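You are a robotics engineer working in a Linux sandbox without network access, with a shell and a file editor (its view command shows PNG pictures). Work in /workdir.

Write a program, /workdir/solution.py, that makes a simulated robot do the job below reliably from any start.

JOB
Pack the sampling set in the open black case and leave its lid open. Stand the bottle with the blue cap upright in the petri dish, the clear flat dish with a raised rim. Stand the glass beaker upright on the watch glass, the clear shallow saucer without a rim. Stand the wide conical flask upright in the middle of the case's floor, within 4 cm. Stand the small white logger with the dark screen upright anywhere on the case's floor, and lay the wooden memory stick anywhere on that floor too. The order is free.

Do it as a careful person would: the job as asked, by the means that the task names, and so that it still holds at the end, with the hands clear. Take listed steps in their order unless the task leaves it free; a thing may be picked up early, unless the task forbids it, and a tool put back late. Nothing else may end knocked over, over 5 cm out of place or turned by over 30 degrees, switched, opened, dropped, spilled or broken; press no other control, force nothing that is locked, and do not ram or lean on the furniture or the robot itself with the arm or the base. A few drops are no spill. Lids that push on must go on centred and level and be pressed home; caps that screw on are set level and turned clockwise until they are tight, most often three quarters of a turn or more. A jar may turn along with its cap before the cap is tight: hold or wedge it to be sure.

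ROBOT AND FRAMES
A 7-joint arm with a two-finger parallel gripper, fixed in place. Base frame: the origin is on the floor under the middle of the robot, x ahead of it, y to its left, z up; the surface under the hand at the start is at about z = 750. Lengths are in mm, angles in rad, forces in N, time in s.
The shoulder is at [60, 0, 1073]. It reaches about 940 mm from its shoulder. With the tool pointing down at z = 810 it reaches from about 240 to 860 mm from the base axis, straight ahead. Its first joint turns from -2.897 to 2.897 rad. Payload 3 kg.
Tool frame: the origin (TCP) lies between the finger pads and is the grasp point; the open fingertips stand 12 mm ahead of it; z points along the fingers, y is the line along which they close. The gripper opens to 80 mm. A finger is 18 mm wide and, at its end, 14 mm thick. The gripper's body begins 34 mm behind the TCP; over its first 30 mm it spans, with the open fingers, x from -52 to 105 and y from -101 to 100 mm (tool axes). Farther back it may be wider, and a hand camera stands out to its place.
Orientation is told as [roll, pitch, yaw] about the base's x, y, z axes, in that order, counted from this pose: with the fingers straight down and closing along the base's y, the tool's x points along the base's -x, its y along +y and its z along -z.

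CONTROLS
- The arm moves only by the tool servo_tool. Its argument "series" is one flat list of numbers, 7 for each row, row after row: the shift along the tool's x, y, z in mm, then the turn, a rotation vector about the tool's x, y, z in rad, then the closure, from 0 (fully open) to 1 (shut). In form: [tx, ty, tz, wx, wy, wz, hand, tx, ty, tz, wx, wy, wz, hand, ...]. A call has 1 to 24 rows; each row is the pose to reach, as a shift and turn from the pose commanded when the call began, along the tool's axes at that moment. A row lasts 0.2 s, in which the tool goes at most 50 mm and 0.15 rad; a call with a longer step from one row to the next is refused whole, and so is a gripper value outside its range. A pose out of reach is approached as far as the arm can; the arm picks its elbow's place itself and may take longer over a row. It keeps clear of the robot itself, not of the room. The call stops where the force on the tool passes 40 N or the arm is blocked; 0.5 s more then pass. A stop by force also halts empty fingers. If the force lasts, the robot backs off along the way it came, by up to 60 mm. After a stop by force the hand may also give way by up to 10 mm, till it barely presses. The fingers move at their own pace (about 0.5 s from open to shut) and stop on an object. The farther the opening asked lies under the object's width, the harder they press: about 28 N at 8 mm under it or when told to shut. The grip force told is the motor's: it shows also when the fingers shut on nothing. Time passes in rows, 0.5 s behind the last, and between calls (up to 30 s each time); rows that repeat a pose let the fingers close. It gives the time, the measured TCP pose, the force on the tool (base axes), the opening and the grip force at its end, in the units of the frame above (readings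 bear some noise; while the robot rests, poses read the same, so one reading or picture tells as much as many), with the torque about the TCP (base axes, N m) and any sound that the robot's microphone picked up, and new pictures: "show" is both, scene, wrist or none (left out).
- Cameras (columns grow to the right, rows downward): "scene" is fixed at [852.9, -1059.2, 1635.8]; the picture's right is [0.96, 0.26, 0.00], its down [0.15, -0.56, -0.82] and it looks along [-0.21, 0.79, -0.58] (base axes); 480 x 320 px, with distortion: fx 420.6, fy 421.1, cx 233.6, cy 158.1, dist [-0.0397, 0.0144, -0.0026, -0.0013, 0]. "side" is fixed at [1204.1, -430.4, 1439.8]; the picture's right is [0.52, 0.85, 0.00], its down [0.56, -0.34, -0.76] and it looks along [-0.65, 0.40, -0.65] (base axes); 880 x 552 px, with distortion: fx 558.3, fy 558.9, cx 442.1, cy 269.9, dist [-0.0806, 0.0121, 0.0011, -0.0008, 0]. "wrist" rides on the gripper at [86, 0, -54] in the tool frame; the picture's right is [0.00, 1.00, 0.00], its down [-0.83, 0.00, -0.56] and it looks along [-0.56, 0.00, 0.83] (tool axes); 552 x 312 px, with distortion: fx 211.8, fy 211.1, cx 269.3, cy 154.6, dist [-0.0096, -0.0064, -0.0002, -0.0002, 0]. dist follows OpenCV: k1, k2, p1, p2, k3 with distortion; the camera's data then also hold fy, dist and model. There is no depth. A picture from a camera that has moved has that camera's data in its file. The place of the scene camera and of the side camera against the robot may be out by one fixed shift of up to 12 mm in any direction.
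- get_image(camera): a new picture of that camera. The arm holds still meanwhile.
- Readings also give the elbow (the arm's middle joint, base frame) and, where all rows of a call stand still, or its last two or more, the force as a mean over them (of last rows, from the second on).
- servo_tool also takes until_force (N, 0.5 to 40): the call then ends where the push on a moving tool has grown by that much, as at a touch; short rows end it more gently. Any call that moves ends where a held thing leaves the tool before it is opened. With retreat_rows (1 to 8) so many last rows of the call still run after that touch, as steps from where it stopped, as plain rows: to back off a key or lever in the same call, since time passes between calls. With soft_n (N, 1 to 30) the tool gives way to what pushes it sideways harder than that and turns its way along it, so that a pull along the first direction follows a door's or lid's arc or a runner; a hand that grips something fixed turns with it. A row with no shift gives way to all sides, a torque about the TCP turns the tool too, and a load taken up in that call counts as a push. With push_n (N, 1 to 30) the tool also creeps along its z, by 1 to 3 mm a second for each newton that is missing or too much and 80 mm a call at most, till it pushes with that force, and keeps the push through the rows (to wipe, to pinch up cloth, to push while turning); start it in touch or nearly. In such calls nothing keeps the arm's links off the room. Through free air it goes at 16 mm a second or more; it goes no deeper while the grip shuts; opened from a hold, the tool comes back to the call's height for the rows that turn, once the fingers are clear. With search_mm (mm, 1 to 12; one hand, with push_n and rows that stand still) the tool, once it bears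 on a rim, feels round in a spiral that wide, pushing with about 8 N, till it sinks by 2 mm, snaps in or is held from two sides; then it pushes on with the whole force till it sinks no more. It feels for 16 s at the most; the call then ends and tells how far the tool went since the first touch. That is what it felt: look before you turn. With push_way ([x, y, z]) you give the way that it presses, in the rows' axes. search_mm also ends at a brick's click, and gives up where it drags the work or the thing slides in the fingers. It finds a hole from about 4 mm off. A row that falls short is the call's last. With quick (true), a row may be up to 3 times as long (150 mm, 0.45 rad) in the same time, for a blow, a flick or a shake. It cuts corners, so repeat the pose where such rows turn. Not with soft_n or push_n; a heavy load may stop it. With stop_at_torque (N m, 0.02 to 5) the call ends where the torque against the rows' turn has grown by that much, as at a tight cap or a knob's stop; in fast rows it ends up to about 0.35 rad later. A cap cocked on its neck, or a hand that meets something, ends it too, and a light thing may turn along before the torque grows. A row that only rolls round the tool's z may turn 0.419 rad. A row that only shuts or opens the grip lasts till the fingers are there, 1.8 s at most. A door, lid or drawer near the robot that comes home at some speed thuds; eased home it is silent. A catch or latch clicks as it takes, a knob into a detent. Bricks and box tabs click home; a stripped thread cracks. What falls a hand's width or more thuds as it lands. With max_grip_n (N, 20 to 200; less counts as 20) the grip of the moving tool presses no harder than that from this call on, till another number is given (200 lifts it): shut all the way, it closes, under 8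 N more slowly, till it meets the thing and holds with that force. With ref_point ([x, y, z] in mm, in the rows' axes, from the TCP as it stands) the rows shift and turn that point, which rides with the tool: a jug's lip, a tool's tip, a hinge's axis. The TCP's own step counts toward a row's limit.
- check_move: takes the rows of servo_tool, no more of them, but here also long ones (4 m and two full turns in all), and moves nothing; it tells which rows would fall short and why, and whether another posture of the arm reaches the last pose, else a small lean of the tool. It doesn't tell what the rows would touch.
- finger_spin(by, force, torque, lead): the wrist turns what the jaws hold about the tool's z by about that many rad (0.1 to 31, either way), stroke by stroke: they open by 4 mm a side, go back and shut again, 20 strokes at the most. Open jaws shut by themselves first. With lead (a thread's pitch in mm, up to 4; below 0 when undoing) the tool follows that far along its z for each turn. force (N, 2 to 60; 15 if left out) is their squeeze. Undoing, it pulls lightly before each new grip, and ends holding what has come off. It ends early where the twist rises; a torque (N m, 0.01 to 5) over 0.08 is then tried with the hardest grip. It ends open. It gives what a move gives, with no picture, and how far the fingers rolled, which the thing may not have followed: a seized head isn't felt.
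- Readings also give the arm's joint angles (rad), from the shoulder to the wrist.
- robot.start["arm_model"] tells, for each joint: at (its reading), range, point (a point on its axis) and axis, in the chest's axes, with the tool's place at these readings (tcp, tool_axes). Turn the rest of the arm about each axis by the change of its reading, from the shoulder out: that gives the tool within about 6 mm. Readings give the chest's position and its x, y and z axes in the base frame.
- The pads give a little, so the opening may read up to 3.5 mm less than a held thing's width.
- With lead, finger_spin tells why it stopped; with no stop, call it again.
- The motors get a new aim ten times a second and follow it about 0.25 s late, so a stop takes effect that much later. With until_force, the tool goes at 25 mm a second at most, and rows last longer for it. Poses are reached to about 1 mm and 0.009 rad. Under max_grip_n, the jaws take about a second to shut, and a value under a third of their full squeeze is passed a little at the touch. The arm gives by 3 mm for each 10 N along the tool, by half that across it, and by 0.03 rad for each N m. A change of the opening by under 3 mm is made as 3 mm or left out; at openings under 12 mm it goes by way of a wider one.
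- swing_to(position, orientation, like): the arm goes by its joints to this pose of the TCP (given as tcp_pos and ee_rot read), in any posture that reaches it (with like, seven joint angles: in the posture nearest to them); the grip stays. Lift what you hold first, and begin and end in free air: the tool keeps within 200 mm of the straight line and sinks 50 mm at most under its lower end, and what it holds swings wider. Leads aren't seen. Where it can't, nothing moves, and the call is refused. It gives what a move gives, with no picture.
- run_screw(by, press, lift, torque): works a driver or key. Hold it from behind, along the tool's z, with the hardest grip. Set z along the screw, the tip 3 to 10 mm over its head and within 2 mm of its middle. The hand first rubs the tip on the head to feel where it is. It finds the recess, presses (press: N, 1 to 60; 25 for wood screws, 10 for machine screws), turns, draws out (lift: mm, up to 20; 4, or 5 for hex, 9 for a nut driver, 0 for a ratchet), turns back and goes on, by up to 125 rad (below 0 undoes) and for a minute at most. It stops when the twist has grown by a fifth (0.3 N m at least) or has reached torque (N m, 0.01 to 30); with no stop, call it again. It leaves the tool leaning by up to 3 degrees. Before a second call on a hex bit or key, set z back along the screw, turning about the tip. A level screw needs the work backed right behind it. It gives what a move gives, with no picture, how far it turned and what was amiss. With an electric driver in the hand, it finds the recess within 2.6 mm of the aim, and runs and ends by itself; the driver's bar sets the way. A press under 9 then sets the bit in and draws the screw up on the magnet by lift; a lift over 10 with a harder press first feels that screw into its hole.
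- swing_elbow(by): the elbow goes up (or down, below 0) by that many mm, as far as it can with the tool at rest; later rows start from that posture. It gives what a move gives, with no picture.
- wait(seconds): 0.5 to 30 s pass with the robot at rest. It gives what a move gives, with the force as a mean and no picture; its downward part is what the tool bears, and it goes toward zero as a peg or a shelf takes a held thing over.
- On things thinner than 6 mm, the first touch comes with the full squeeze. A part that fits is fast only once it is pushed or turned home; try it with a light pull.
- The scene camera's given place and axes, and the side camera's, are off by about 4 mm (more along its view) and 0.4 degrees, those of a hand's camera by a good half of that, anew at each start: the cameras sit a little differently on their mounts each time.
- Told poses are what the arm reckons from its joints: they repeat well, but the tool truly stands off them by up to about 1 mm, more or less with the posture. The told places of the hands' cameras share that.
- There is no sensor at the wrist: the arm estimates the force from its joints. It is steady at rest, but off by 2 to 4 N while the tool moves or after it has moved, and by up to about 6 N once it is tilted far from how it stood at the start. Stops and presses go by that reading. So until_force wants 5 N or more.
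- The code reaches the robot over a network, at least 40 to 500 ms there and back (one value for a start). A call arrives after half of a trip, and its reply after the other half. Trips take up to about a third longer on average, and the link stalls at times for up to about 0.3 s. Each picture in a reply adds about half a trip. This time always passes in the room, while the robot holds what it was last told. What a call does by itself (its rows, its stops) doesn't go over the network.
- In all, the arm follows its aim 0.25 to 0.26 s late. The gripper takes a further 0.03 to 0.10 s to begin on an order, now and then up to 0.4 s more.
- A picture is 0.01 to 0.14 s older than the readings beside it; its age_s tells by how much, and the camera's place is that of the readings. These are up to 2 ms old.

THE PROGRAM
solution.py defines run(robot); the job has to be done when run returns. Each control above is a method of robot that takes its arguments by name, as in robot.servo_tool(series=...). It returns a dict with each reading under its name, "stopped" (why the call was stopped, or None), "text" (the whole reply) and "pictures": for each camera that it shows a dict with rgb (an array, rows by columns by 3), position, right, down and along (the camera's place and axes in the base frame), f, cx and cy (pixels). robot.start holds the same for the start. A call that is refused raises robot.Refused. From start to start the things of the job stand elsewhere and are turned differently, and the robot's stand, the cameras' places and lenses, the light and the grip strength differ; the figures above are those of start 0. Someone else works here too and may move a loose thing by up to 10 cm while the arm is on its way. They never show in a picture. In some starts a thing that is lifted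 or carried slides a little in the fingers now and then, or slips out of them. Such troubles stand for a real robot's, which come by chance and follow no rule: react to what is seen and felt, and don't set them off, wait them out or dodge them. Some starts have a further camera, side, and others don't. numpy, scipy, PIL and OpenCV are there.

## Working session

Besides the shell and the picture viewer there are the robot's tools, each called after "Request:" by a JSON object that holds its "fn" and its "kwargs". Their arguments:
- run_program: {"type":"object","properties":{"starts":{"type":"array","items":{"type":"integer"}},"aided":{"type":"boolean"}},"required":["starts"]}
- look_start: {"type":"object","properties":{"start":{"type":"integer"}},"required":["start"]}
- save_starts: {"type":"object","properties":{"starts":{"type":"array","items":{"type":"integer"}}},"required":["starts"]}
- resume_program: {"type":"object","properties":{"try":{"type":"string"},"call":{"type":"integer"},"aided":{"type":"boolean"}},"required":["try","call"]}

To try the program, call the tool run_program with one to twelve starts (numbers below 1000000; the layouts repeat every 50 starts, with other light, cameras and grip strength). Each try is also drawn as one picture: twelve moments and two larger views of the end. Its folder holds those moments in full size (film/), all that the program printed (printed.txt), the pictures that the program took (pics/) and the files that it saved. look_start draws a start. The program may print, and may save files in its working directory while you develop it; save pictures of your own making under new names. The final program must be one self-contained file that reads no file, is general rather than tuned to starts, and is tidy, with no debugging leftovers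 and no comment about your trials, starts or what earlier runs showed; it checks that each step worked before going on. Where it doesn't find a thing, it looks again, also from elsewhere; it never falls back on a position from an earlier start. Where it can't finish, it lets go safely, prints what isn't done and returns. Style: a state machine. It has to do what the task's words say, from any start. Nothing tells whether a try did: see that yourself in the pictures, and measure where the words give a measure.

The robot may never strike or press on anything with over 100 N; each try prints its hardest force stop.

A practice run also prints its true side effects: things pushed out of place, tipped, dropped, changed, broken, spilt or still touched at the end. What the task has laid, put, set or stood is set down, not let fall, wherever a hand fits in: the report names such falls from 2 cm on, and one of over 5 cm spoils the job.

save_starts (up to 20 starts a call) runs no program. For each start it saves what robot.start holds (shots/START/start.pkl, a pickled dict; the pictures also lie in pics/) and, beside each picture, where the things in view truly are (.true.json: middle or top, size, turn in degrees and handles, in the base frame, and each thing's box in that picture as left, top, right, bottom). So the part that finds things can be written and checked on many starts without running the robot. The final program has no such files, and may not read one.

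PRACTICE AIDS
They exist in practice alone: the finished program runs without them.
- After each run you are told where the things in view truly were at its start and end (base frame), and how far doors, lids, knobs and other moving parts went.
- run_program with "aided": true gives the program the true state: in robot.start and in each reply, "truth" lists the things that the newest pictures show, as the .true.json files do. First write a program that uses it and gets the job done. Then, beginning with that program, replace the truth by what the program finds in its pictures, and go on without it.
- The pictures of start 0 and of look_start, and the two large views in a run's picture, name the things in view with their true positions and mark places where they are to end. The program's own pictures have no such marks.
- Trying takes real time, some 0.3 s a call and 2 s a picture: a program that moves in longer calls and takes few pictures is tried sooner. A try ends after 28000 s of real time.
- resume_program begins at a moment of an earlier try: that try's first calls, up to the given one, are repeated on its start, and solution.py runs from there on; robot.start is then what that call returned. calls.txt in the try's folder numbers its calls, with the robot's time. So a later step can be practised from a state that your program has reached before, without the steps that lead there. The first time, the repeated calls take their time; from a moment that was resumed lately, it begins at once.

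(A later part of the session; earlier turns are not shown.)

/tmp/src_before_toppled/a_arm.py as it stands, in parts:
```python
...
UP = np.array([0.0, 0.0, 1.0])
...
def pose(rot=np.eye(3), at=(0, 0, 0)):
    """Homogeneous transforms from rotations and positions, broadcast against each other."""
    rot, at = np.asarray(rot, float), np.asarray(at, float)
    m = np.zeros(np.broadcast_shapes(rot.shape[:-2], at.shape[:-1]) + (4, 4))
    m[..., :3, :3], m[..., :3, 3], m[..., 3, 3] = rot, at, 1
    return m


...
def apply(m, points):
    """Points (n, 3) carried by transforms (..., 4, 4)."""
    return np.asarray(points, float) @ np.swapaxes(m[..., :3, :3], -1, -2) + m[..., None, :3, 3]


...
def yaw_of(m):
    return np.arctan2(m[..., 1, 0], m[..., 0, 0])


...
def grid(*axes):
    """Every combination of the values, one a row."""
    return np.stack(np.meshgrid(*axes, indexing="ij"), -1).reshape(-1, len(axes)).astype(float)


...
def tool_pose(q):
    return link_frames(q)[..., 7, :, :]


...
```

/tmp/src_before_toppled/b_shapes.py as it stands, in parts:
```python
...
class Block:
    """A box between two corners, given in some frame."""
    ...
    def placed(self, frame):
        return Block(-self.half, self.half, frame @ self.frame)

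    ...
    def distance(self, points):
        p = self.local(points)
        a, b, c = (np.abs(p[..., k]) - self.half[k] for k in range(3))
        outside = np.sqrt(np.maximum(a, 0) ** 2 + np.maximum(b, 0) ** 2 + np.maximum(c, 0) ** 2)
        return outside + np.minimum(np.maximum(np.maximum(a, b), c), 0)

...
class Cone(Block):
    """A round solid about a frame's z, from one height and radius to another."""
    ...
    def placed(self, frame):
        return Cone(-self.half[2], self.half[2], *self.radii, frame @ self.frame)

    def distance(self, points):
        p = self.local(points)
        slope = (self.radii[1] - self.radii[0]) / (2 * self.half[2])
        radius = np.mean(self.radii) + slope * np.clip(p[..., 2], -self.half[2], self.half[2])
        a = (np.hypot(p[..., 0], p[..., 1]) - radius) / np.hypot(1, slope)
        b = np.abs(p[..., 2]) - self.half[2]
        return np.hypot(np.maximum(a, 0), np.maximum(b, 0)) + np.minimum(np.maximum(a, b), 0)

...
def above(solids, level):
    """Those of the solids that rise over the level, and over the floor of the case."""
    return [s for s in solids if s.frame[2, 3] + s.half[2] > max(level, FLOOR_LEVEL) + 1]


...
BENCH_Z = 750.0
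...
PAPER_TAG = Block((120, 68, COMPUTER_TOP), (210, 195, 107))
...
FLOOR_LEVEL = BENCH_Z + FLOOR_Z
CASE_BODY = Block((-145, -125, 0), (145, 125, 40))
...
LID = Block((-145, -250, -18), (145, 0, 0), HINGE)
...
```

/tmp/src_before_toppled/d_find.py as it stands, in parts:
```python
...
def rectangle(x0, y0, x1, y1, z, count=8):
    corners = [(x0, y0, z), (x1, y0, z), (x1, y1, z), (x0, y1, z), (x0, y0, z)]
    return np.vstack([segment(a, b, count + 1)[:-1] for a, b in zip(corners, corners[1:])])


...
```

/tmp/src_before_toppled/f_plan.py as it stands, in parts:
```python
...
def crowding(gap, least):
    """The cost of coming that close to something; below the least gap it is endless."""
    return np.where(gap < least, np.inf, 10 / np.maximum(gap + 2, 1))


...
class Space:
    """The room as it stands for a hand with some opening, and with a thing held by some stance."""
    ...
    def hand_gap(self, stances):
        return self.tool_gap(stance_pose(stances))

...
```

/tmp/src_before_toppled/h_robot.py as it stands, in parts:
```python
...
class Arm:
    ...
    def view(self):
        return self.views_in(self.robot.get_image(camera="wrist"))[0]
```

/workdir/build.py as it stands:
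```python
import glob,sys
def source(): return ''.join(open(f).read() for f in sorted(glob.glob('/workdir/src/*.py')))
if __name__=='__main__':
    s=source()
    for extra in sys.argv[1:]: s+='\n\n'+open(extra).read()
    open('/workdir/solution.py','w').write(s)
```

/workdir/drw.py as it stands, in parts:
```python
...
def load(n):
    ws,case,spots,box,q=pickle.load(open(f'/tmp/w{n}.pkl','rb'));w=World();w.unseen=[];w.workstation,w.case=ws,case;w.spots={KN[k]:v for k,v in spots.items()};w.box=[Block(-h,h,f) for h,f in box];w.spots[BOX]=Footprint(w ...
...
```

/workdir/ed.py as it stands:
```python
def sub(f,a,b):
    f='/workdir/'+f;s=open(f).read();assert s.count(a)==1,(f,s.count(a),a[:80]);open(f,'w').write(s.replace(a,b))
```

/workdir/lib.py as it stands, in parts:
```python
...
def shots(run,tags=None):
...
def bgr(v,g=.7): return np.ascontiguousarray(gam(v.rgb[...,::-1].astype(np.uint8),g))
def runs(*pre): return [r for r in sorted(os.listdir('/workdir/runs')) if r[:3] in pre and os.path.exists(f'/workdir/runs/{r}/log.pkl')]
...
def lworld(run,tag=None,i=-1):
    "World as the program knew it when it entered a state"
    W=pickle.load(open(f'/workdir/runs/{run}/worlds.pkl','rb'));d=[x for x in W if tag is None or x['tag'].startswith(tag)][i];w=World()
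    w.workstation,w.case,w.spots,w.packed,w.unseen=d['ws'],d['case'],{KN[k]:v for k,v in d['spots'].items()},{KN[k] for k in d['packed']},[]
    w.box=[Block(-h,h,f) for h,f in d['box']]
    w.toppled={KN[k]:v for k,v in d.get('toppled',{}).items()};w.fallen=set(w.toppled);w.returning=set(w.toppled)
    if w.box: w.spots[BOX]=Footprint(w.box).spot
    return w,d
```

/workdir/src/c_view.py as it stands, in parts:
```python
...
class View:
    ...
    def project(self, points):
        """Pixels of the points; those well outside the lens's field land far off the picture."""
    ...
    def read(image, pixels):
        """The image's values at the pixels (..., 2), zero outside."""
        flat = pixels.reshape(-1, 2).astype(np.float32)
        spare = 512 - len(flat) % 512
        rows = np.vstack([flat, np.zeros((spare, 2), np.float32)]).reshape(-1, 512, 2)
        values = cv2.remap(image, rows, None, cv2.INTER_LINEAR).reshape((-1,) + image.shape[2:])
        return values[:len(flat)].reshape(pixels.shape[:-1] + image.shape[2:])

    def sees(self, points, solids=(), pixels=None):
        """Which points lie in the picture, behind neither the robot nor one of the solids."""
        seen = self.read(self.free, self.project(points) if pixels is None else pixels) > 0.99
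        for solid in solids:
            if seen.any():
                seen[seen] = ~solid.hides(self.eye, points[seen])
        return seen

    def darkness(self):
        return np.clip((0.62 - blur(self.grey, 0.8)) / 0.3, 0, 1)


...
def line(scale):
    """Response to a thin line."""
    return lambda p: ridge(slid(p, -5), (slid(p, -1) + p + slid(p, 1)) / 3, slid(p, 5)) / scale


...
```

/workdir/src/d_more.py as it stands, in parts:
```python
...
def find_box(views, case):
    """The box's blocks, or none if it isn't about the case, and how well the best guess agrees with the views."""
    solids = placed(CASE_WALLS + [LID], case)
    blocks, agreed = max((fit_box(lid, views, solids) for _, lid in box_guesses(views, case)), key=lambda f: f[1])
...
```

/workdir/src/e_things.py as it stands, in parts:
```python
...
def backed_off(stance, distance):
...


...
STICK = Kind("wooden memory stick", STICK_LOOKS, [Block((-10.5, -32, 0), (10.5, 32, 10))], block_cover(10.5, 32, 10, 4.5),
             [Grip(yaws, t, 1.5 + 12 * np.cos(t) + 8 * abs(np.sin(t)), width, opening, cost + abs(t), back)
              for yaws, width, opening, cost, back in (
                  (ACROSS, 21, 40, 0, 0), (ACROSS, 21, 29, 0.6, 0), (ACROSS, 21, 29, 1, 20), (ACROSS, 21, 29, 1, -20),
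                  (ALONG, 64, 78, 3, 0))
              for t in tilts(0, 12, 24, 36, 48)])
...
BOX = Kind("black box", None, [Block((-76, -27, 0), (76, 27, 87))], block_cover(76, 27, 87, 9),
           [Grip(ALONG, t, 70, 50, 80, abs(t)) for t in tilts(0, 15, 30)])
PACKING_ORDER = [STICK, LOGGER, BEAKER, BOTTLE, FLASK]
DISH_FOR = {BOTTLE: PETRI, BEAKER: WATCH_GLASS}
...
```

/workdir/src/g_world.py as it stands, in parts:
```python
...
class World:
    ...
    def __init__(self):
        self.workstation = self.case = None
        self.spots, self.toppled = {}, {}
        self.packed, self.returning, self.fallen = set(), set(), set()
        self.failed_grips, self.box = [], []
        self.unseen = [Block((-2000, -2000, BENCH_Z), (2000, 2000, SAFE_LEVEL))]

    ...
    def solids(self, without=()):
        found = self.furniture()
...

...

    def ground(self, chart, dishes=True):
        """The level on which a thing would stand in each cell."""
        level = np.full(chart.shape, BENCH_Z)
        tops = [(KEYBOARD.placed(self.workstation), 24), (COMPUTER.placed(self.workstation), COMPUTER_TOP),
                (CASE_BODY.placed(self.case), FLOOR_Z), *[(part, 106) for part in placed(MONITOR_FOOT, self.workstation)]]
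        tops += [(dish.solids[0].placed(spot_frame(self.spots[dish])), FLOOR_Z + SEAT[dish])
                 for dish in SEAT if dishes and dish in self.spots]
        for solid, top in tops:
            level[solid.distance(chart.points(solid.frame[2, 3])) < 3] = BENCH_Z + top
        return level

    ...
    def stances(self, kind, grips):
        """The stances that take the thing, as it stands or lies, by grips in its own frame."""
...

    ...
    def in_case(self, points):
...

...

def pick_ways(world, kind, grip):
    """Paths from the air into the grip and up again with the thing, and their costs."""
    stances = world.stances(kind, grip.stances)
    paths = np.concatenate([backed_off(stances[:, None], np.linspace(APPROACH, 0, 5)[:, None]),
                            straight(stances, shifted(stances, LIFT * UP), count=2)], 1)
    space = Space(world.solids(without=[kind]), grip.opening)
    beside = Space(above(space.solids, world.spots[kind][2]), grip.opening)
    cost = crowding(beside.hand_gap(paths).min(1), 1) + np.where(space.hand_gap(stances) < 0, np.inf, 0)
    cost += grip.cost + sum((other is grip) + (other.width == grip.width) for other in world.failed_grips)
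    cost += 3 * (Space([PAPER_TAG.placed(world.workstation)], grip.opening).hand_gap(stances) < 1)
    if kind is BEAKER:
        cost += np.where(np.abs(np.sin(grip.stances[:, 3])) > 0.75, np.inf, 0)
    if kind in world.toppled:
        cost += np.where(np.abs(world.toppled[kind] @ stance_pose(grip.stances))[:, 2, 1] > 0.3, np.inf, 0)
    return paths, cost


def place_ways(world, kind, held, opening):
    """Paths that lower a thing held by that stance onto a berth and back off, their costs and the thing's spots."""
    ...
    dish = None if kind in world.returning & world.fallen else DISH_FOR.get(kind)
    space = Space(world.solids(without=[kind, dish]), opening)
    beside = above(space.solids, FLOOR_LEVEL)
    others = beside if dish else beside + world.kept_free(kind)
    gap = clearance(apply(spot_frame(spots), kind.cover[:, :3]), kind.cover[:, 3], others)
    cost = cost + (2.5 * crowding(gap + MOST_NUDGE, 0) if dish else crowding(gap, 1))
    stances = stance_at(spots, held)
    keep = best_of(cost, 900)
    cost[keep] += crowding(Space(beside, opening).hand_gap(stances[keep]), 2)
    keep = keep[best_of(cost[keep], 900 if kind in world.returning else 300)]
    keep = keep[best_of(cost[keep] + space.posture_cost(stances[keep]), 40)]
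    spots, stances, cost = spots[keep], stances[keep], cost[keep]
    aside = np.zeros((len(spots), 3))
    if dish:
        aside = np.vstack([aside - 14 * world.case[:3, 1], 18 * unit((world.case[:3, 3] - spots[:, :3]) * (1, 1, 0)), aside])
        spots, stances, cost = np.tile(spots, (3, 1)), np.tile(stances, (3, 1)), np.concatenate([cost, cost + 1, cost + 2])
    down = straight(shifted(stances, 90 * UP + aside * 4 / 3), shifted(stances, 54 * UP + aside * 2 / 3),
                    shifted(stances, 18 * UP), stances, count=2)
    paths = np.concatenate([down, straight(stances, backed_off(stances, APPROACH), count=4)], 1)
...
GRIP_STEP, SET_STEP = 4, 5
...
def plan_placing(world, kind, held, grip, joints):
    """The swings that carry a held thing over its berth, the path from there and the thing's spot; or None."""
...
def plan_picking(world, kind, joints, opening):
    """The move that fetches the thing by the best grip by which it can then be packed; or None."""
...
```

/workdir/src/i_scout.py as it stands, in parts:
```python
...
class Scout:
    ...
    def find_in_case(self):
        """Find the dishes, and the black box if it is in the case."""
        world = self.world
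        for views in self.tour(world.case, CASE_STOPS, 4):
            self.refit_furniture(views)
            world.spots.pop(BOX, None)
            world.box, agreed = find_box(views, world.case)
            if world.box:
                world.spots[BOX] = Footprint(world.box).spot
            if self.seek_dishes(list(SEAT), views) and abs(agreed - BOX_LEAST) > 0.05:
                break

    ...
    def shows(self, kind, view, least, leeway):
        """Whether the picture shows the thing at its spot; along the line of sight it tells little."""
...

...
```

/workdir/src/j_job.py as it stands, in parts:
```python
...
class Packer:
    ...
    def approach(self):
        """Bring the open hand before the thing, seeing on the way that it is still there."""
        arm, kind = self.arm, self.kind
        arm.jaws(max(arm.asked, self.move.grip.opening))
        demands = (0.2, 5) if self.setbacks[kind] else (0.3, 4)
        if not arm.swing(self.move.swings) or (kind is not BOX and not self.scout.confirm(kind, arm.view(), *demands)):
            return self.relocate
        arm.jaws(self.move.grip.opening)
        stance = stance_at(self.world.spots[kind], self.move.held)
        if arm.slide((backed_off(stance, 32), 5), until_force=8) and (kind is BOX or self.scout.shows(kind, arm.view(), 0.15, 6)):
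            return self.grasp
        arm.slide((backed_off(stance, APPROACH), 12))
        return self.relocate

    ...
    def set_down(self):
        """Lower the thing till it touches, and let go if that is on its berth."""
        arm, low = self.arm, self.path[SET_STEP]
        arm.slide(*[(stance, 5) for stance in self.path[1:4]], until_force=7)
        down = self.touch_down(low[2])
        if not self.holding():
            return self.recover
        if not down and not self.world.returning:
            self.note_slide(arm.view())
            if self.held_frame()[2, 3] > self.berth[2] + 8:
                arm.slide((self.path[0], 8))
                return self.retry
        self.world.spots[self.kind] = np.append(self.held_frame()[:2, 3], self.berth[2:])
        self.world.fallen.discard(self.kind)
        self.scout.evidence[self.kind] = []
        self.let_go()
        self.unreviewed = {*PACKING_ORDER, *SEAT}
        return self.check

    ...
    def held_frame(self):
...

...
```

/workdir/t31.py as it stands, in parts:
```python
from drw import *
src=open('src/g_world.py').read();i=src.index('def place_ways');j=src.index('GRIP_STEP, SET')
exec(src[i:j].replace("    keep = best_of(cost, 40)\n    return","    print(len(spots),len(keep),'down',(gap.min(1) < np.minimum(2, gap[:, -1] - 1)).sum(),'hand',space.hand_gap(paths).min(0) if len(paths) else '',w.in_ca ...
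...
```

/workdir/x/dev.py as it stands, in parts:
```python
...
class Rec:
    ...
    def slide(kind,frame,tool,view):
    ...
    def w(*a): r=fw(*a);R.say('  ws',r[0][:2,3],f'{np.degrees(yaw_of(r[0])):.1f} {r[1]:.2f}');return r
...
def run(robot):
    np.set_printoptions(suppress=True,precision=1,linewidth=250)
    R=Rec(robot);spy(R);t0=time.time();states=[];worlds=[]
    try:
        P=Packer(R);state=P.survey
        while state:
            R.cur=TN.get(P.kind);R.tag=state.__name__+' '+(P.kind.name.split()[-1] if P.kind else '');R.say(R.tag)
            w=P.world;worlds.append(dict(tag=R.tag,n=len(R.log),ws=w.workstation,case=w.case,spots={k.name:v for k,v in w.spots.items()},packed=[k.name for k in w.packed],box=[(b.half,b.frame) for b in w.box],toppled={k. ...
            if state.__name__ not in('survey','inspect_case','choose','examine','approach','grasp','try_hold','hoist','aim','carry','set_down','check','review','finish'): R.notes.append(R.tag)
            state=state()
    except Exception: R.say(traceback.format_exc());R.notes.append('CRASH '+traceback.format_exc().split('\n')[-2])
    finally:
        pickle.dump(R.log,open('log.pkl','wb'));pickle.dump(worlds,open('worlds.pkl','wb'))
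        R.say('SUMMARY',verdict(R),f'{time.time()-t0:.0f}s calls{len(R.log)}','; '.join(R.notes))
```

```bash
cd /workdir && grep SUMMARY runs/030_start299/log.txt; grep -n -v "pic$" runs/030_start299/log.txt | cut -c1-210 | sed -n '/inspect_case/,/choose logger/p' | head -90
```

```text
SUMMARY woo log bea1 bot2 fla1 639s calls185 stop@grasp stick:stopped in row 4: the held thing left the tool; the commande; release stick; relocate stick; moved small black box 20 t82 @carry stick; moved black box lid 18 t88 @carry stick; slide@aim stick [ 0. -0.  0.] true[ 2.2 -1.2  5. ]; moved small black box 16 t81 @set_down stick; moved black box lid 18 t87 @set_down stick; retry stick; moved black box lid 5 t87 @set_down stick; retry stick; retry stick; moved small black box 26 t85 @set_down stick; moved black box lid 27 t90 @set_down stick; moved mouse right button 18 tNone @carry logger; moved mouse wheel 18 tNone @carry logger; moved mouse left button 16 tNone @carry logger; moved mouse 18 t0 @carry logger; stop@hoist flask:stopped in row 4: the held thing left the tool; the commande; recover flask; relocate flask
20:inspect_case 
21:    11 swing 21 [498.4, -395.9, 1015.6] [0.4, 0.4, -1.4] 80.0 0.1  
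23:    13 swing 23 [626.4, -370.2, 1017.7] [0.2, 0.3, 0.6] 80.0 0.1  
25:    15 swing 25 [629.5, -218.1, 989.7] [0.7, -0.1, -0.7] 80.0 0.1  
27:    17 swing 27 [565.4, -298.0, 999.0] [3.9, -1.2, 0.8] 80.0 0.1  
29:  box 0.41 [] [([724.0, -238.0, 819.0], -143.0, 79), ([737.0, -252.0, 822.0], -144.0, 85)]
30:  search watch glass 4 0.86 e[-1.5  0.4] z0 0.2s
31:  search petri dish 4 0.60 e[-1.  -1.5] z0 0.3s
32:choose 
33:  plan wooden memory stick w21 tilt-24 n2 1s
34:approach stick
35:    19 swing 34 [793.0, 295.8, 980.9] [0.0, -0.4, -1.2] 80.0 0.1  
36:    20 swing 35 [792.4, 295.8, 921.7] [1.0, 1.1, -1.0] 80.0 0.0  
37:    21 pic [796.0, 304.0, 851.0] [846.0, 856.0] -32.0 0
38:  confirm wooden memory stick True 0.75 shift 0.9 single e[-0.1 -1.5] z-0 y0 now e[-0.3 -1.8] z0 y0 
39:    22 servo 36 [792.3, 296.0, 921.7] [0.9, 1.1, -1.1] 29.1 0.2  
40:    23 servo 38 [799.2, 307.5, 891.0] [2.6, -1.3, 1.1] 29.1 0.0  
41:    24 pic [796.0, 304.0, 851.0] [846.0, 856.0] -32.0 0
42:  shows wooden memory stick True 0.75 shift 0.5
43:grasp stick
44:    25 servo 40 [806.2, 318.4, 862.4] [1.9, 0.6, 0.5] 29.1 0.0  
45:    26 servo 42 [806.1, 318.4, 862.4] [2.2, 0.0, 0.3] 20.2 29.3  
46:    27 servo 42 [806.1, 318.4, 862.4] [2.3, 0.0, 0.3] 20.5 17.7  
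47:    28 servo 44 [806.6, 318.5, 886.9] [2.4, 0.4, -1.5] 17.6 0.1 stopped in row 4: the held thing left the tool; the commanded pose is now the measured one 
48:release stick
49:    29 servo 45 [806.6, 318.4, 886.9] [2.5, 0.5, -1.4] 28.5 0.0  
50:    30 servo 46 [792.6, 296.4, 946.0] [1.5, -0.4, -1.0] 28.5 0.0  
51:relocate stick
52:    31 swing 49 [771.8, 243.8, 1006.7] [1.1, 0.3, -1.7] 28.5 0.0  
53:    32 swing 51 [739.6, 288.4, 1070.0] [2.1, 2.2, 0.4] 28.5 0.1  
54:    33 pic [797.0, 306.0, 851.0] [846.0, 856.0] -32.0 0
55:    34 swing 53 [772.0, 206.0, 1049.3] [2.9, 2.0, 1.1] 28.5 0.0  
56:    35 pic [797.0, 306.0, 851.0] [846.0, 856.0] -32.0 0
57:  search wooden memory stick 2 0.83 e[-1.1 -0.3] z0 y-0 0.6s
58:choose stick
59:  plan wooden memory stick w21 tilt-12 n2 1s
60:approach stick
61:    36 swing 57 [816.7, 142.9, 984.6] [1.4, -0.9, 2.1] 28.5 0.0  
62:    37 swing 59 [799.2, 311.5, 924.9] [1.9, 0.0, -1.6] 28.5 0.0  
63:    38 pic [797.0, 306.0, 851.0] [846.0, 856.0] -32.0 0
64:  confirm wooden memory stick True 0.77 shift 1.4 single e[-0.4 -1.5] z0 y0 now e[-0.6 -1.2] z-0 y1 
65:    39 servo 61 [803.2, 317.0, 892.2] [2.9, 1.0, 1.0] 28.5 0.1  
66:    40 pic [797.0, 306.0, 851.0] [846.0, 856.0] -32.0 0
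67:  shows wooden memory stick True 0.68 shift 0.3
68:grasp stick
69:    41 servo 63 [807.0, 321.9, 860.2] [2.7, -0.3, 0.4] 28.5 0.1  
70:    42 servo 64 [806.6, 322.3, 860.6] [3.1, 0.3, 0.7] 20.2 28.6  
71:    43 servo 65 [806.6, 322.3, 860.5] [3.1, 0.4, 0.8] 20.5 17.7  
72:    44 servo 66 [806.5, 322.3, 886.3] [2.8, 0.3, -0.7] 20.5 17.7  
73:try_hold stick
74:    45 pic [796.0, 306.0, 877.0] [872.0, 882.0] -32.0 0
75:  slide [ 0.  0. -0.] true [-0.4  1.2  1. ] 0
76:hoist stick
77:    46 servo 69 [806.6, 322.5, 939.8] [2.7, -1.2, -0.7] 20.5 18.3  
78:carry stick
79:    47 swing 72 [769.3, -110.7, 996.9] [2.2, -1.0, -0.8] 20.5 17.9  
80:    48 swing 74 [613.1, -262.3, 950.6] [2.9, 0.9, 1.1] 20.5 17.9  
81:    49 swing 75 [614.3, -263.2, 845.5] [1.4, 0.1, 7.1] 20.5 18.1  
82:  MOVED small black box [ 724. -238.  819.] [ 735. -222.  825.] 82
83:  MOVED black box lid [ 737. -252.  822.] [ 747. -238.  828.] 88
84:aim stick
85:    50 pic [617.0, -284.0, 836.0] [831.0, 842.0] 5.0 1
86:  slide [ 0. -0.  0.] true [ 2.2 -1.2  5. ] 1
87:set_down stick
88:    51 servo 76 [616.1, -264.3, 843.2] [2.2, -0.3, 0.9] 20.5 17.9 stopped in row 3: the force on the tool changed by as much as was asked; the commanded pose now lies 
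89:  MOVED small black box [ 735. -222.  825.] [ 742. -214.  813.] 81
90:  MOVED black box lid [ 748. -238.  828.] [ 756. -229.  815.] 87
91:    52 servo 77 [616.2, -264.2, 841.5] [3.6, 0.5, 0.9] 20.5 18.6 stopped in row 3: the force on the tool changed by as much as was asked; the commanded pose now lies 
92:    53 pic [619.0, -285.0, 833.0] [827.0, 838.0] 5.0 2
93:  slide [ 0.  0. -0.] true [ 0.4 -0.7  0.1] 2
94:    54 servo 78 [613.2, -262.9, 842.5] [2.9, -1.0, 2.8] 20.5 18.0  
95:retry stick
96:carry stick
97:    55 swing 79 [613.7, -262.6, 842.3] [2.4, -1.1, 2.3] 20.5 17.9  
98:aim stick
99:    56 pic [616.0, -283.0, 833.0] [827.0, 838.0] 5.0 1
100:  slide [-0.  0.  0.] true [ 1.2 -0.2  1. ] 1
101:set_down stick
102:    57 servo 81 [614.3, -262.4, 840.6] [2.9, -0.4, 0.5] 20.5 17.8 stopped in row 3: the force on the tool changed by as much as was asked; the commanded pose now lies 
103:  MOVED black box lid [ 756. -228.  815.] [ 760. -226.  814.] 87
104:    58 servo 82 [613.6, -262.1, 840.3] [3.3, -1.3, -0.4] 20.5 18.2 stopped in row 3: the force on the tool changed by as much as was asked; the commanded pose now lies 
105:    59 pic [616.0, -282.0, 831.0] [826.0, 836.0] 5.0 0
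106:  slide [-0.  0. -0.] true [0.4 0.  0.6] 0
107:    60 servo 84 [611.5, -263.0, 840.4] [2.2, 0.8, -1.0] 20.5 18.0  
108:retry stick
109:carry stick
110:    61 swing 84 [612.7, -262.9, 841.3] [1.4, 0.9, 0.2] 20.5 18.3  
111:aim stick
112:    62 pic [615.0, -283.0, 832.0] [827.0, 837.0] 5.0 0
113:  slide [-0.  0. -0.] true [ 0.2 -0.2  1. ] 0
```

View /workdir/runs/030_start299/film.png

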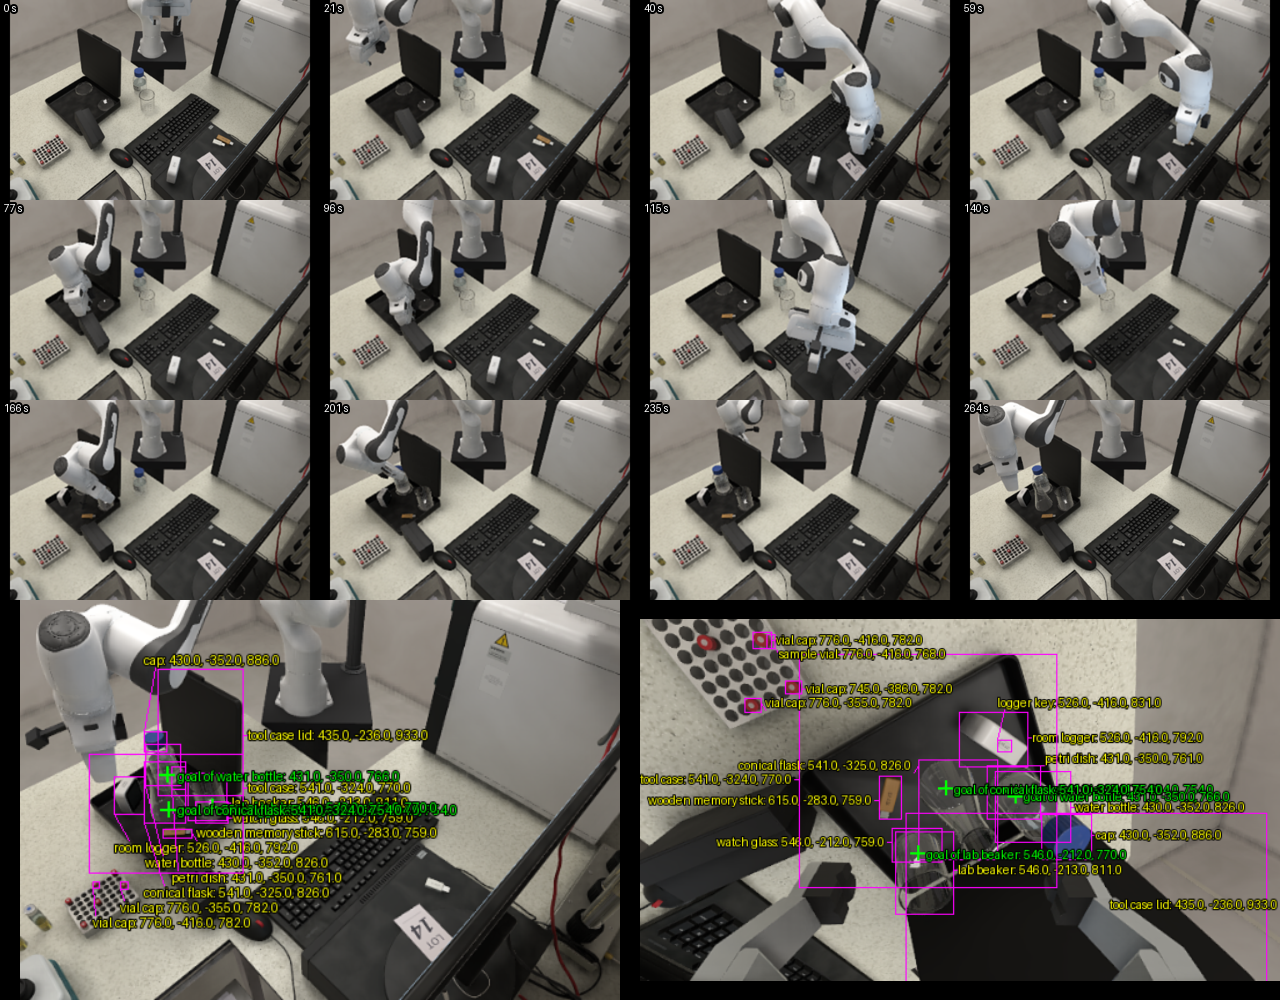

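```bash
cd /workdir && cat > t60.py <<'EOF'
from lib import *
import re,glob,collections
rows=collections.defaultdict(list);tr={}
for r in sorted(os.listdir('runs')):
    if r[:3]<'020' or not os.path.exists(f'runs/{r}/log.txt'): continue
    s=int(r.split('start')[1].split('_')[0]);L=s%50
    for l in open(f'runs/{r}/log.txt'):
        if l.startswith('  box '):
            rows[L].append(float(l.split()[1]))
            m=re.findall(r'\(\[([^\]]*)\], (-?[\d.]+), (\d+)\)',l)
            if m and L not in tr: tr[L]=(r,[(np.array(eval(a)),float(b),int(c)) for a,b,c in m])
        if l.startswith('choose') or l.startswith('push_box') or l.startswith('approach'): break
for L in sorted(rows):
    if L not in tr: print(L,rows[L]);continue
    r,b=tr[L];w,d=lworld(r,'choose',0) if 1 else None
    p=w.in_case([b[0][0]])[0]
    out=np.max(np.abs(p[:2])-(145,125))
    if min(rows[L])<0.64: print(L,rows[L],p.round(),'yaw',round((b[0][1]-np.degrees(yaw_of(w.case))+90)%180-90),'tilt',[x[2] for x in b],'out',round(out))
EOF
python t60.py
```

```text
3 [0.43, 0.43, 0.43] [-48. 152.  42.] yaw 0 tilt [90, 90] out 27
4 [0.44, 0.44] [-48. 152.  42.] yaw 0 tilt [90, 90] out 27
5 [0.63, 0.67] [ 59. -81.  46.] yaw -3 tilt [84, 90] out -44
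8 [0.48, 0.45, 0.44, 0.4] [-47. 153.  42.] yaw 0 tilt [90, 90] out 28
9 [0.45, 0.43] [-48. 151.  42.] yaw 0 tilt [90, 90] out 26
10 [0.45, 0.42] [-48. 151.  42.] yaw 0 tilt [90, 90] out 26
11 [0.63, 0.5] [  42. -180.   41.] yaw -6 tilt [156, 156] out 55
13 [0.55, 0.44, 0.45, 0.43] [-48. 151.  42.] yaw 0 tilt [90] out 26
14 [0.35, 0.49, 0.4] [-112.  184.   42.] yaw -25 tilt [84, 89] out 59
15 [0.61, 0.55, 0.62, 0.59, 0.63, 0.65] [-234.   44.   43.] yaw 58 tilt [166, 166] out 89
16 [0.56, 0.62, 0.5] [180.  13.  52.] yaw 89 tilt [57, 57] out 35
22 [0.6, 0.84] [-60. -87.  71.] yaw -74 tilt [79, 84] out -38
23 [0.47, 0.46, 0.46] [-49. 151.  42.] yaw 0 tilt [90, 90] out 26
24 [0.45] [-48. 152.  42.] yaw 0 tilt [90, 90] out 27
27 [0.58, 0.54, 0.58] [-220. -102.   42.] yaw 82 tilt [154, 154] out 75
30 [0.39, 0.43] [-79. 186.  42.] yaw 0 tilt [84, 90] out 61
31 [0.45] [-48. 152.  42.] yaw 0 tilt [90, 90] out 27
32 [0.52, 0.49] [-48. 152.  42.] yaw 0 tilt [90, 90] out 27
34 [0.41, 0.41] [-48. 152.  42.] yaw 0 tilt [90, 90] out 27
38 [0.48, 0.41] [-47. 152.  42.] yaw 0 tilt [90, 90] out 27
39 [0.47, 0.55, 0.38, 0.52] [-52. 155.  42.] yaw -1 tilt [90, 90] out 30
40 [0.52, 0.48] [-49. 152.  42.] yaw 0 tilt [90, 90] out 27
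42 [0.51, 0.43] [-49. 153.  42.] yaw 0 tilt [90, 90] out 28
44 [0.43, 0.34] [-61. 178.  40.] yaw 6 tilt [5, 5] out 53
45 [0.65, 0.6, 0.55, 0.59] [  60. -183.   44.] yaw -11 tilt [151, 151] out 58
47 [0.61, 0.6, 0.61] [203.   3.  44.] yaw 78 tilt [151, 151] out 58
48 [0.53, 0.44, 0.48] [-48. 151.  42.] yaw 0 tilt [90, 90] out 26
49 [0.49, 0.41] [183. -86.  69.] yaw -13 tilt [79, 85] out 38
```

```bash
cd /workdir && cp -r src bak/src_030 && cat >> src/d_more.py <<'EOF'


def find_clutter(views, case):
    """Columns round the case through which none of the pictures shows the light bench."""
    cells = grid(np.arange(-275, 276, 22), np.arange(-253, 122, 22), [0])
    cells = cells[CASE_BODY.distance(cells) > 0]
    heights = np.arange(50, 141, 15)
    points = apply(case, cells[:, None] + heights[:, None] * UP)
    seen = np.array([view.sees(points, [LID.placed(case)]) for view in views])
    light = np.array([view.read(view.darkness(), view.project(points)) < 0.3 for view in views])
    counts = np.cumprod(seen.any(0) & ~(seen & light).any(0), 1).sum(1)
    return [Block(cell - (11, 11, 0), cell + (11, 11, heights[count - 1] + 10), case) for cell, count in zip(cells, counts) if count]
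EOF
cat > t61.py <<'EOF'
from lib import *
import re
ims=[]
for r in ['030_start299','030_start295','030_start297','030_start294','030_start290','029_start277','029_start283','029_start287','030_start296','030_start300','029_start280','029_start285']:
    w,d=lworld(r,'choose',0);S=[s for s in shots(r) if s['tag'].startswith('inspect_case') and s['n']<d['n']][-4:]
    V=[s['view'] for s in S];B=find_clutter(V,w.case)
    im=np.full((260,320,3),255,np.uint8);f=lambda p:(int(160+p[0]/2),int(100-p[1]/2))
    for b in B:
        p=w.in_case([b.frame[:3,3]])[0];h=b.half[2]*2;c=int(255-h*1.6)
        cv2.rectangle(im,f(p-11),f(p+11),(c,c,c),-1);cv2.putText(im,str(int(h/15)),(f(p)[0]-4,f(p)[1]+3),0,.25,(0,200,0))
    cv2.rectangle(im,f((-145,-125)),f((145,125)),(255,0,0))
    T=S[-1]['all']
    if 'small black box' in T:
        t=T['small black box'];p=w.in_case([t['centre']])[0];a=np.radians(t['yaw'])-yaw_of(w.case);e=72*np.array([np.cos(a),np.sin(a),0])
        cv2.line(im,f(p-e),f(p+e),(0,0,255),2)
    cv2.putText(im,f'{r[-3:]} n{len(B)} box{bool(w.box)}',(5,15),0,.45,(0,0,0));ims.append(im)
cv2.imwrite('v.png',np.vstack([np.hstack(ims[i:i+4]) for i in range(0,12,4)]))
EOF
python t61.py
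```

```text
(no output)
```

View /workdir/v.png

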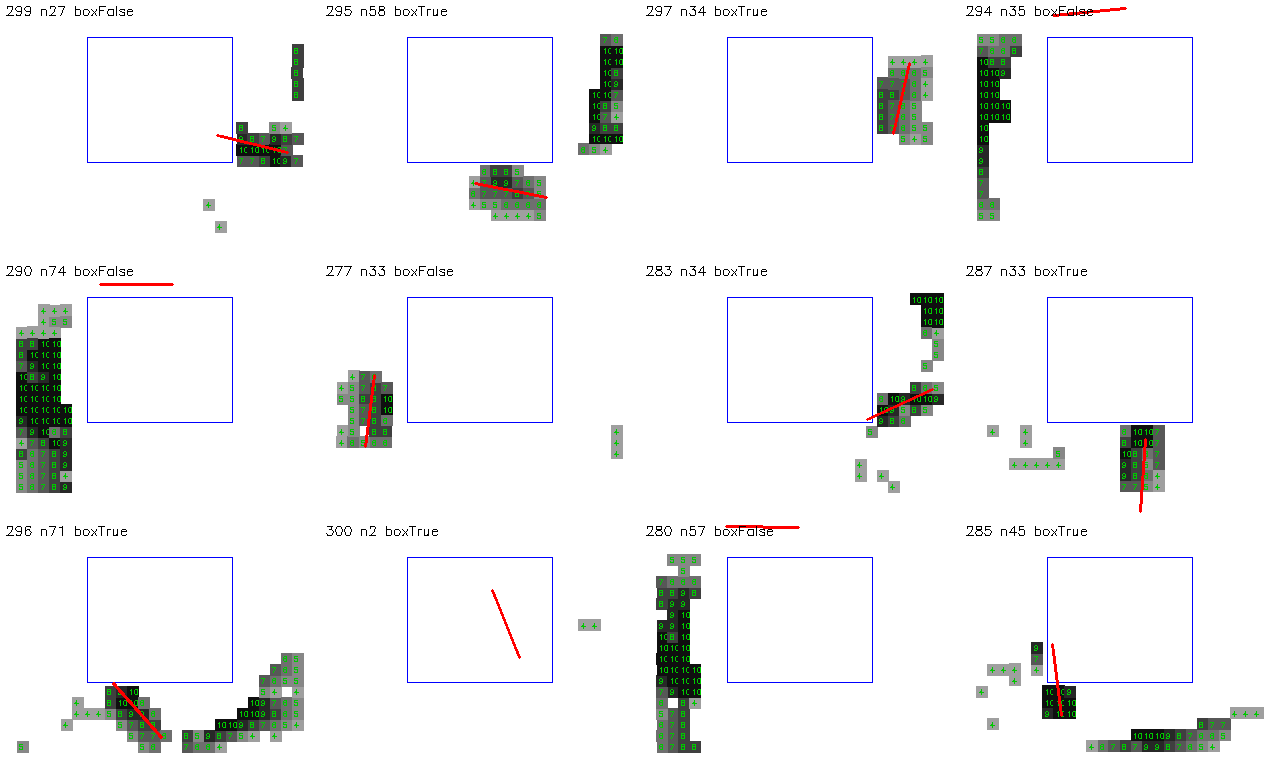

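```bash
cd /workdir && cat > e_tmp.py <<'EOF'
from ed import sub
sub('src/g_world.py','''        self.failed_grips, self.box = [], []
''','''        self.failed_grips, self.box, self.clutter, self.bumps = [], [], [], []
''')
sub('src/g_world.py','''    def ground(self, chart, dishes=True):
''','''    def note_bump(self, tool):
        """Suspect something unseen under each part of the hand that may have met it."""
        parts = apply(tool, [(0, 0, 0), (0, 85, -35), (0, -85, -35), (90, 0, -40)])
        self.bumps += [Cone(BENCH_Z, z, 25, 25, pose(at=(x, y, 0))) for x, y, z in parts]

    def ground(self, chart, dishes=True):
''')
sub('src/g_world.py','''def pick_ways(world, kind, grip):
''','''def wariness(suspects, stances, opening):
    """The cost of bringing the hand near solids that may or may not be there."""
    return 0.06 * np.maximum(20 - Space(suspects, opening).hand_gap(stances), 0)


def pick_ways(world, kind, grip):
''')
sub('src/g_world.py','''    cost += 3 * (Space([PAPER_TAG''','''    cost += wariness(world.bumps, stances, grip.opening)
    cost += 3 * (Space([PAPER_TAG''')
sub('src/g_world.py','''    cost[keep] += crowding(Space(beside, opening).hand_gap(stances[keep]), 2)
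''','''    cost[keep] += crowding(Space(beside, opening).hand_gap(stances[keep]), 2)
    cost[keep] += wariness(world.clutter, stances[keep], opening) + wariness(world.bumps, stances[keep], opening)
''')
sub('src/i_scout.py','''        """Find the dishes, and the black box if it is in the case."""''','''        """Find the dishes, the black box if it is in or by the case, and whatever else may stand close by."""''')
sub('src/i_scout.py','''            world.box, agreed = find_box(views, world.case)
''','''            world.box, agreed = find_box(views, world.case)
            world.clutter = find_clutter(views, world.case)
''')
sub('src/j_job.py','''            if self.held_frame()[2, 3] > self.berth[2] + 8:
''','''            if self.held_frame()[2, 3] > self.berth[2] + 8:
                self.world.note_bump(arm.aim)
''')
sub('src/j_job.py','''        if arm.slide((backed_off(stance, 32), 5), until_force=8) and (kind is BOX or self.scout.shows(kind, arm.view(), 0.15, 6)):
            return self.grasp
''','''        if not arm.slide((backed_off(stance, 32), 5), until_force=8):
            self.world.note_bump(arm.aim)
        elif kind is BOX or self.scout.shows(kind, arm.view(), 0.15, 6):
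            return self.grasp
''')
sub('lib.py',"    if w.box: w.spots[BOX]","    w.clutter=[Block(-h,h,f) for h,f in d.get('clutter',[])]\n    if w.box: w.spots[BOX]")
sub('x/dev.py',"toppled={k.name","clutter=[(b.half,b.frame) for b in w.clutter],toppled={k.name")
EOF
python e_tmp.py && rm e_tmp.py
cat > t62.py <<'EOF'
from lib import *
import sys
for r in runs('029','030')[int(sys.argv[1])::2]:
    w,d=lworld(r,'choose',0);S=[s for s in shots(r) if s['tag'].startswith('inspect_case') and s['n']<d['n']][-4:]
    B=find_clutter([s['view'] for s in S],w.case);out=[]
    W=pickle.load(open(f'runs/{r}/worlds.pkl','rb'))
    for kind in PACKING_ORDER:
        w,d=lworld(r,'choose',[i for i,x in enumerate([x for x in W if x['tag'].startswith('choose')]) if kind.name not in x['packed']][-1])
        res=[]
        for cl in ([],B):
            w.clutter=cl;t0=time.time();m=plan_picking(w,kind,d['joints'],d['opening'])
            if not m: res.append('None');continue
            paths,c,sp=place_ways(w,kind,m.held,m.grip.opening);sw,path,spot=plan_placing(w,kind,m.held,m.grip,m.swings[-1])
            st=path[SET_STEP][None];real=Space(above(w.solids(without=[kind,DISH_FOR.get(kind)]),FLOOR_LEVEL),m.grip.opening).hand_gap(st)[0]
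            res.append(f't{np.degrees(m.held[4]):.0f} c{Space(B,m.grip.opening).hand_gap(st)[0]:.0f} r{real:.0f}')
        if res[0]!=res[1]: out.append(kind.name[:3]+' '+' > '.join(res))
    print(r[-3:],' | '.join(out),flush=True)
EOF
(OMP_NUM_THREADS=1 timeout 560 python t62.py 0 > o0.txt 2>&1 & OMP_NUM_THREADS=1 timeout 560 python t62.py 1 > o1.txt 2>&1; wait); cat o0.txt o1.txt
```

```text
277 woo t12 c-9 r10 > t12 c27 r10
280 
282 woo t0 c-0 r10 > t0 c27 r12
284 
286 bea t-30 c13 r29 > t38 c31 r9
288 
290 woo t12 c-2 r10 > t-12 c40 r11
292 woo t-12 c9 r10 > t-12 c40 r10
294 
296 woo t0 c16 r10 > t0 c29 r10
298 
300 
278 
281 
283 
285 log t62 c19 r8 > t62 c33 r19
287 woo t-24 c3 r10 > t-12 c39 r10 | log t52 c-35 r11 > t52 c40 r14
289 
291 
293 
295 woo t-12 c4 r10 > t-12 c22 r10 | log t42 c-29 r22 > t52 c23 r8
297 woo t0 c16 r13 > t0 c28 r10 | bea t-15 c11 r13 > t-15 c15 r12
299 
```

```bash
cd /workdir && cat > t63.py <<'EOF'
from lib import *
r='030_start299'
w,d=lworld(r,'choose',0);S=[s for s in shots(r) if s['tag'].startswith('inspect_case') and s['n']<d['n']][-4:]
B=find_clutter([s['view'] for s in S],w.case)
w,d=lworld(r,'carry stick',0);g=[g for g in STICK.grips if g.opening==29][0]
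bump=lworld(r,'retry stick',0)[1]
for name in ('none','clutter','bump'):
    w.clutter=B if name=='clutter' else [];w.bumps=[]
    if name=='bump': w.note_bump(tool_pose(bump['joints']))
    sw,path,spot=plan_placing(w,STICK,d['held'],g,d['joints'])
    print(name,w.in_case([spot[:3]])[0],np.degrees(path[SET_STEP][3]-yaw_of(w.case))%360,Space(B,29).hand_gap(path).min())
EOF
python t63.py
```

```text
none [ 80. -32.   4.] 45.0 -13.995753874700736
clutter [-96. -64.   4.] 14.999999999999996 40.0
bump [-96. -64.   4.] 14.999999999999996 40.0
```

```bash
cd /workdir && ls runs | grep -E "start(7|57|107|157|207|257)$"; r=$(ls runs | grep -E "start(7|57|107|157|207|257)$" | tail -1); grep -E "SUMMARY|^  box|search (petri|watch)|^  case" runs/$r/log.txt | cut -c1-330; cat > t64.py <<'EOF'
from lib import *
r=sys.argv[1];S=[s for s in shots(r) if s['tag'].startswith('inspect_case')][:4]
cv2.imwrite('v.png',np.vstack([np.hstack([bgr(s['view'],.55) for s in S[i:i+2]]) for i in (0,2)]))
w,d=lworld(r,'choose',0)
for n,t in S[-1]['all'].items():
    if n in('small black box','black box lid','petri dish','watch glass'): print(n,w.in_case([t['centre']])[0],t['yaw']-np.degrees(yaw_of(w.case)),t['tilt'],t['size'],t['foot_top_z'])
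print(w.case)
EOF
python t64.py $r
```

```text
007_start57Traceback (most recent call last):
  File "/workdir/t64.py", line 3, in <module>
    cv2.imwrite('v.png',np.vstack([np.hstack([bgr(s['view'],.55) for s in S[i:i+2]]) for i in (0,2)]))
                                   ~~~~~~~~~^^^^^^^^^^^^^^^^^^^^^^^^^^^^^^^^^^^^^^^^
    return _nx.concatenate(arrs, 1, dtype=dtype, casting=casting)
           ~~~~~~~~~~~~~~~^^^^^^^^^^^^^^^^^^^^^^^^^^^^^^^^^^^^^^^
ValueError: need at least one array to concatenate
```

View /workdir/v.png

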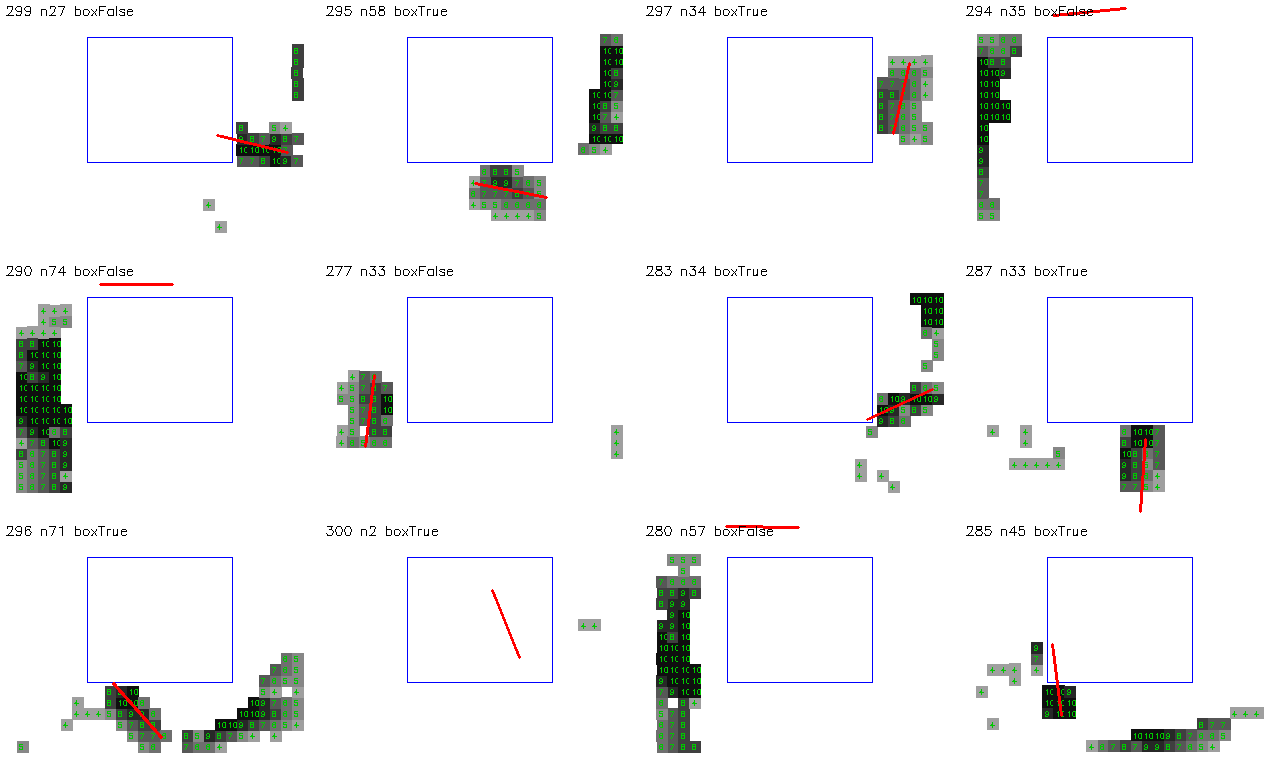

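```bash
cd /workdir && python build.py x/dev.py
```

```text
(no output)
```

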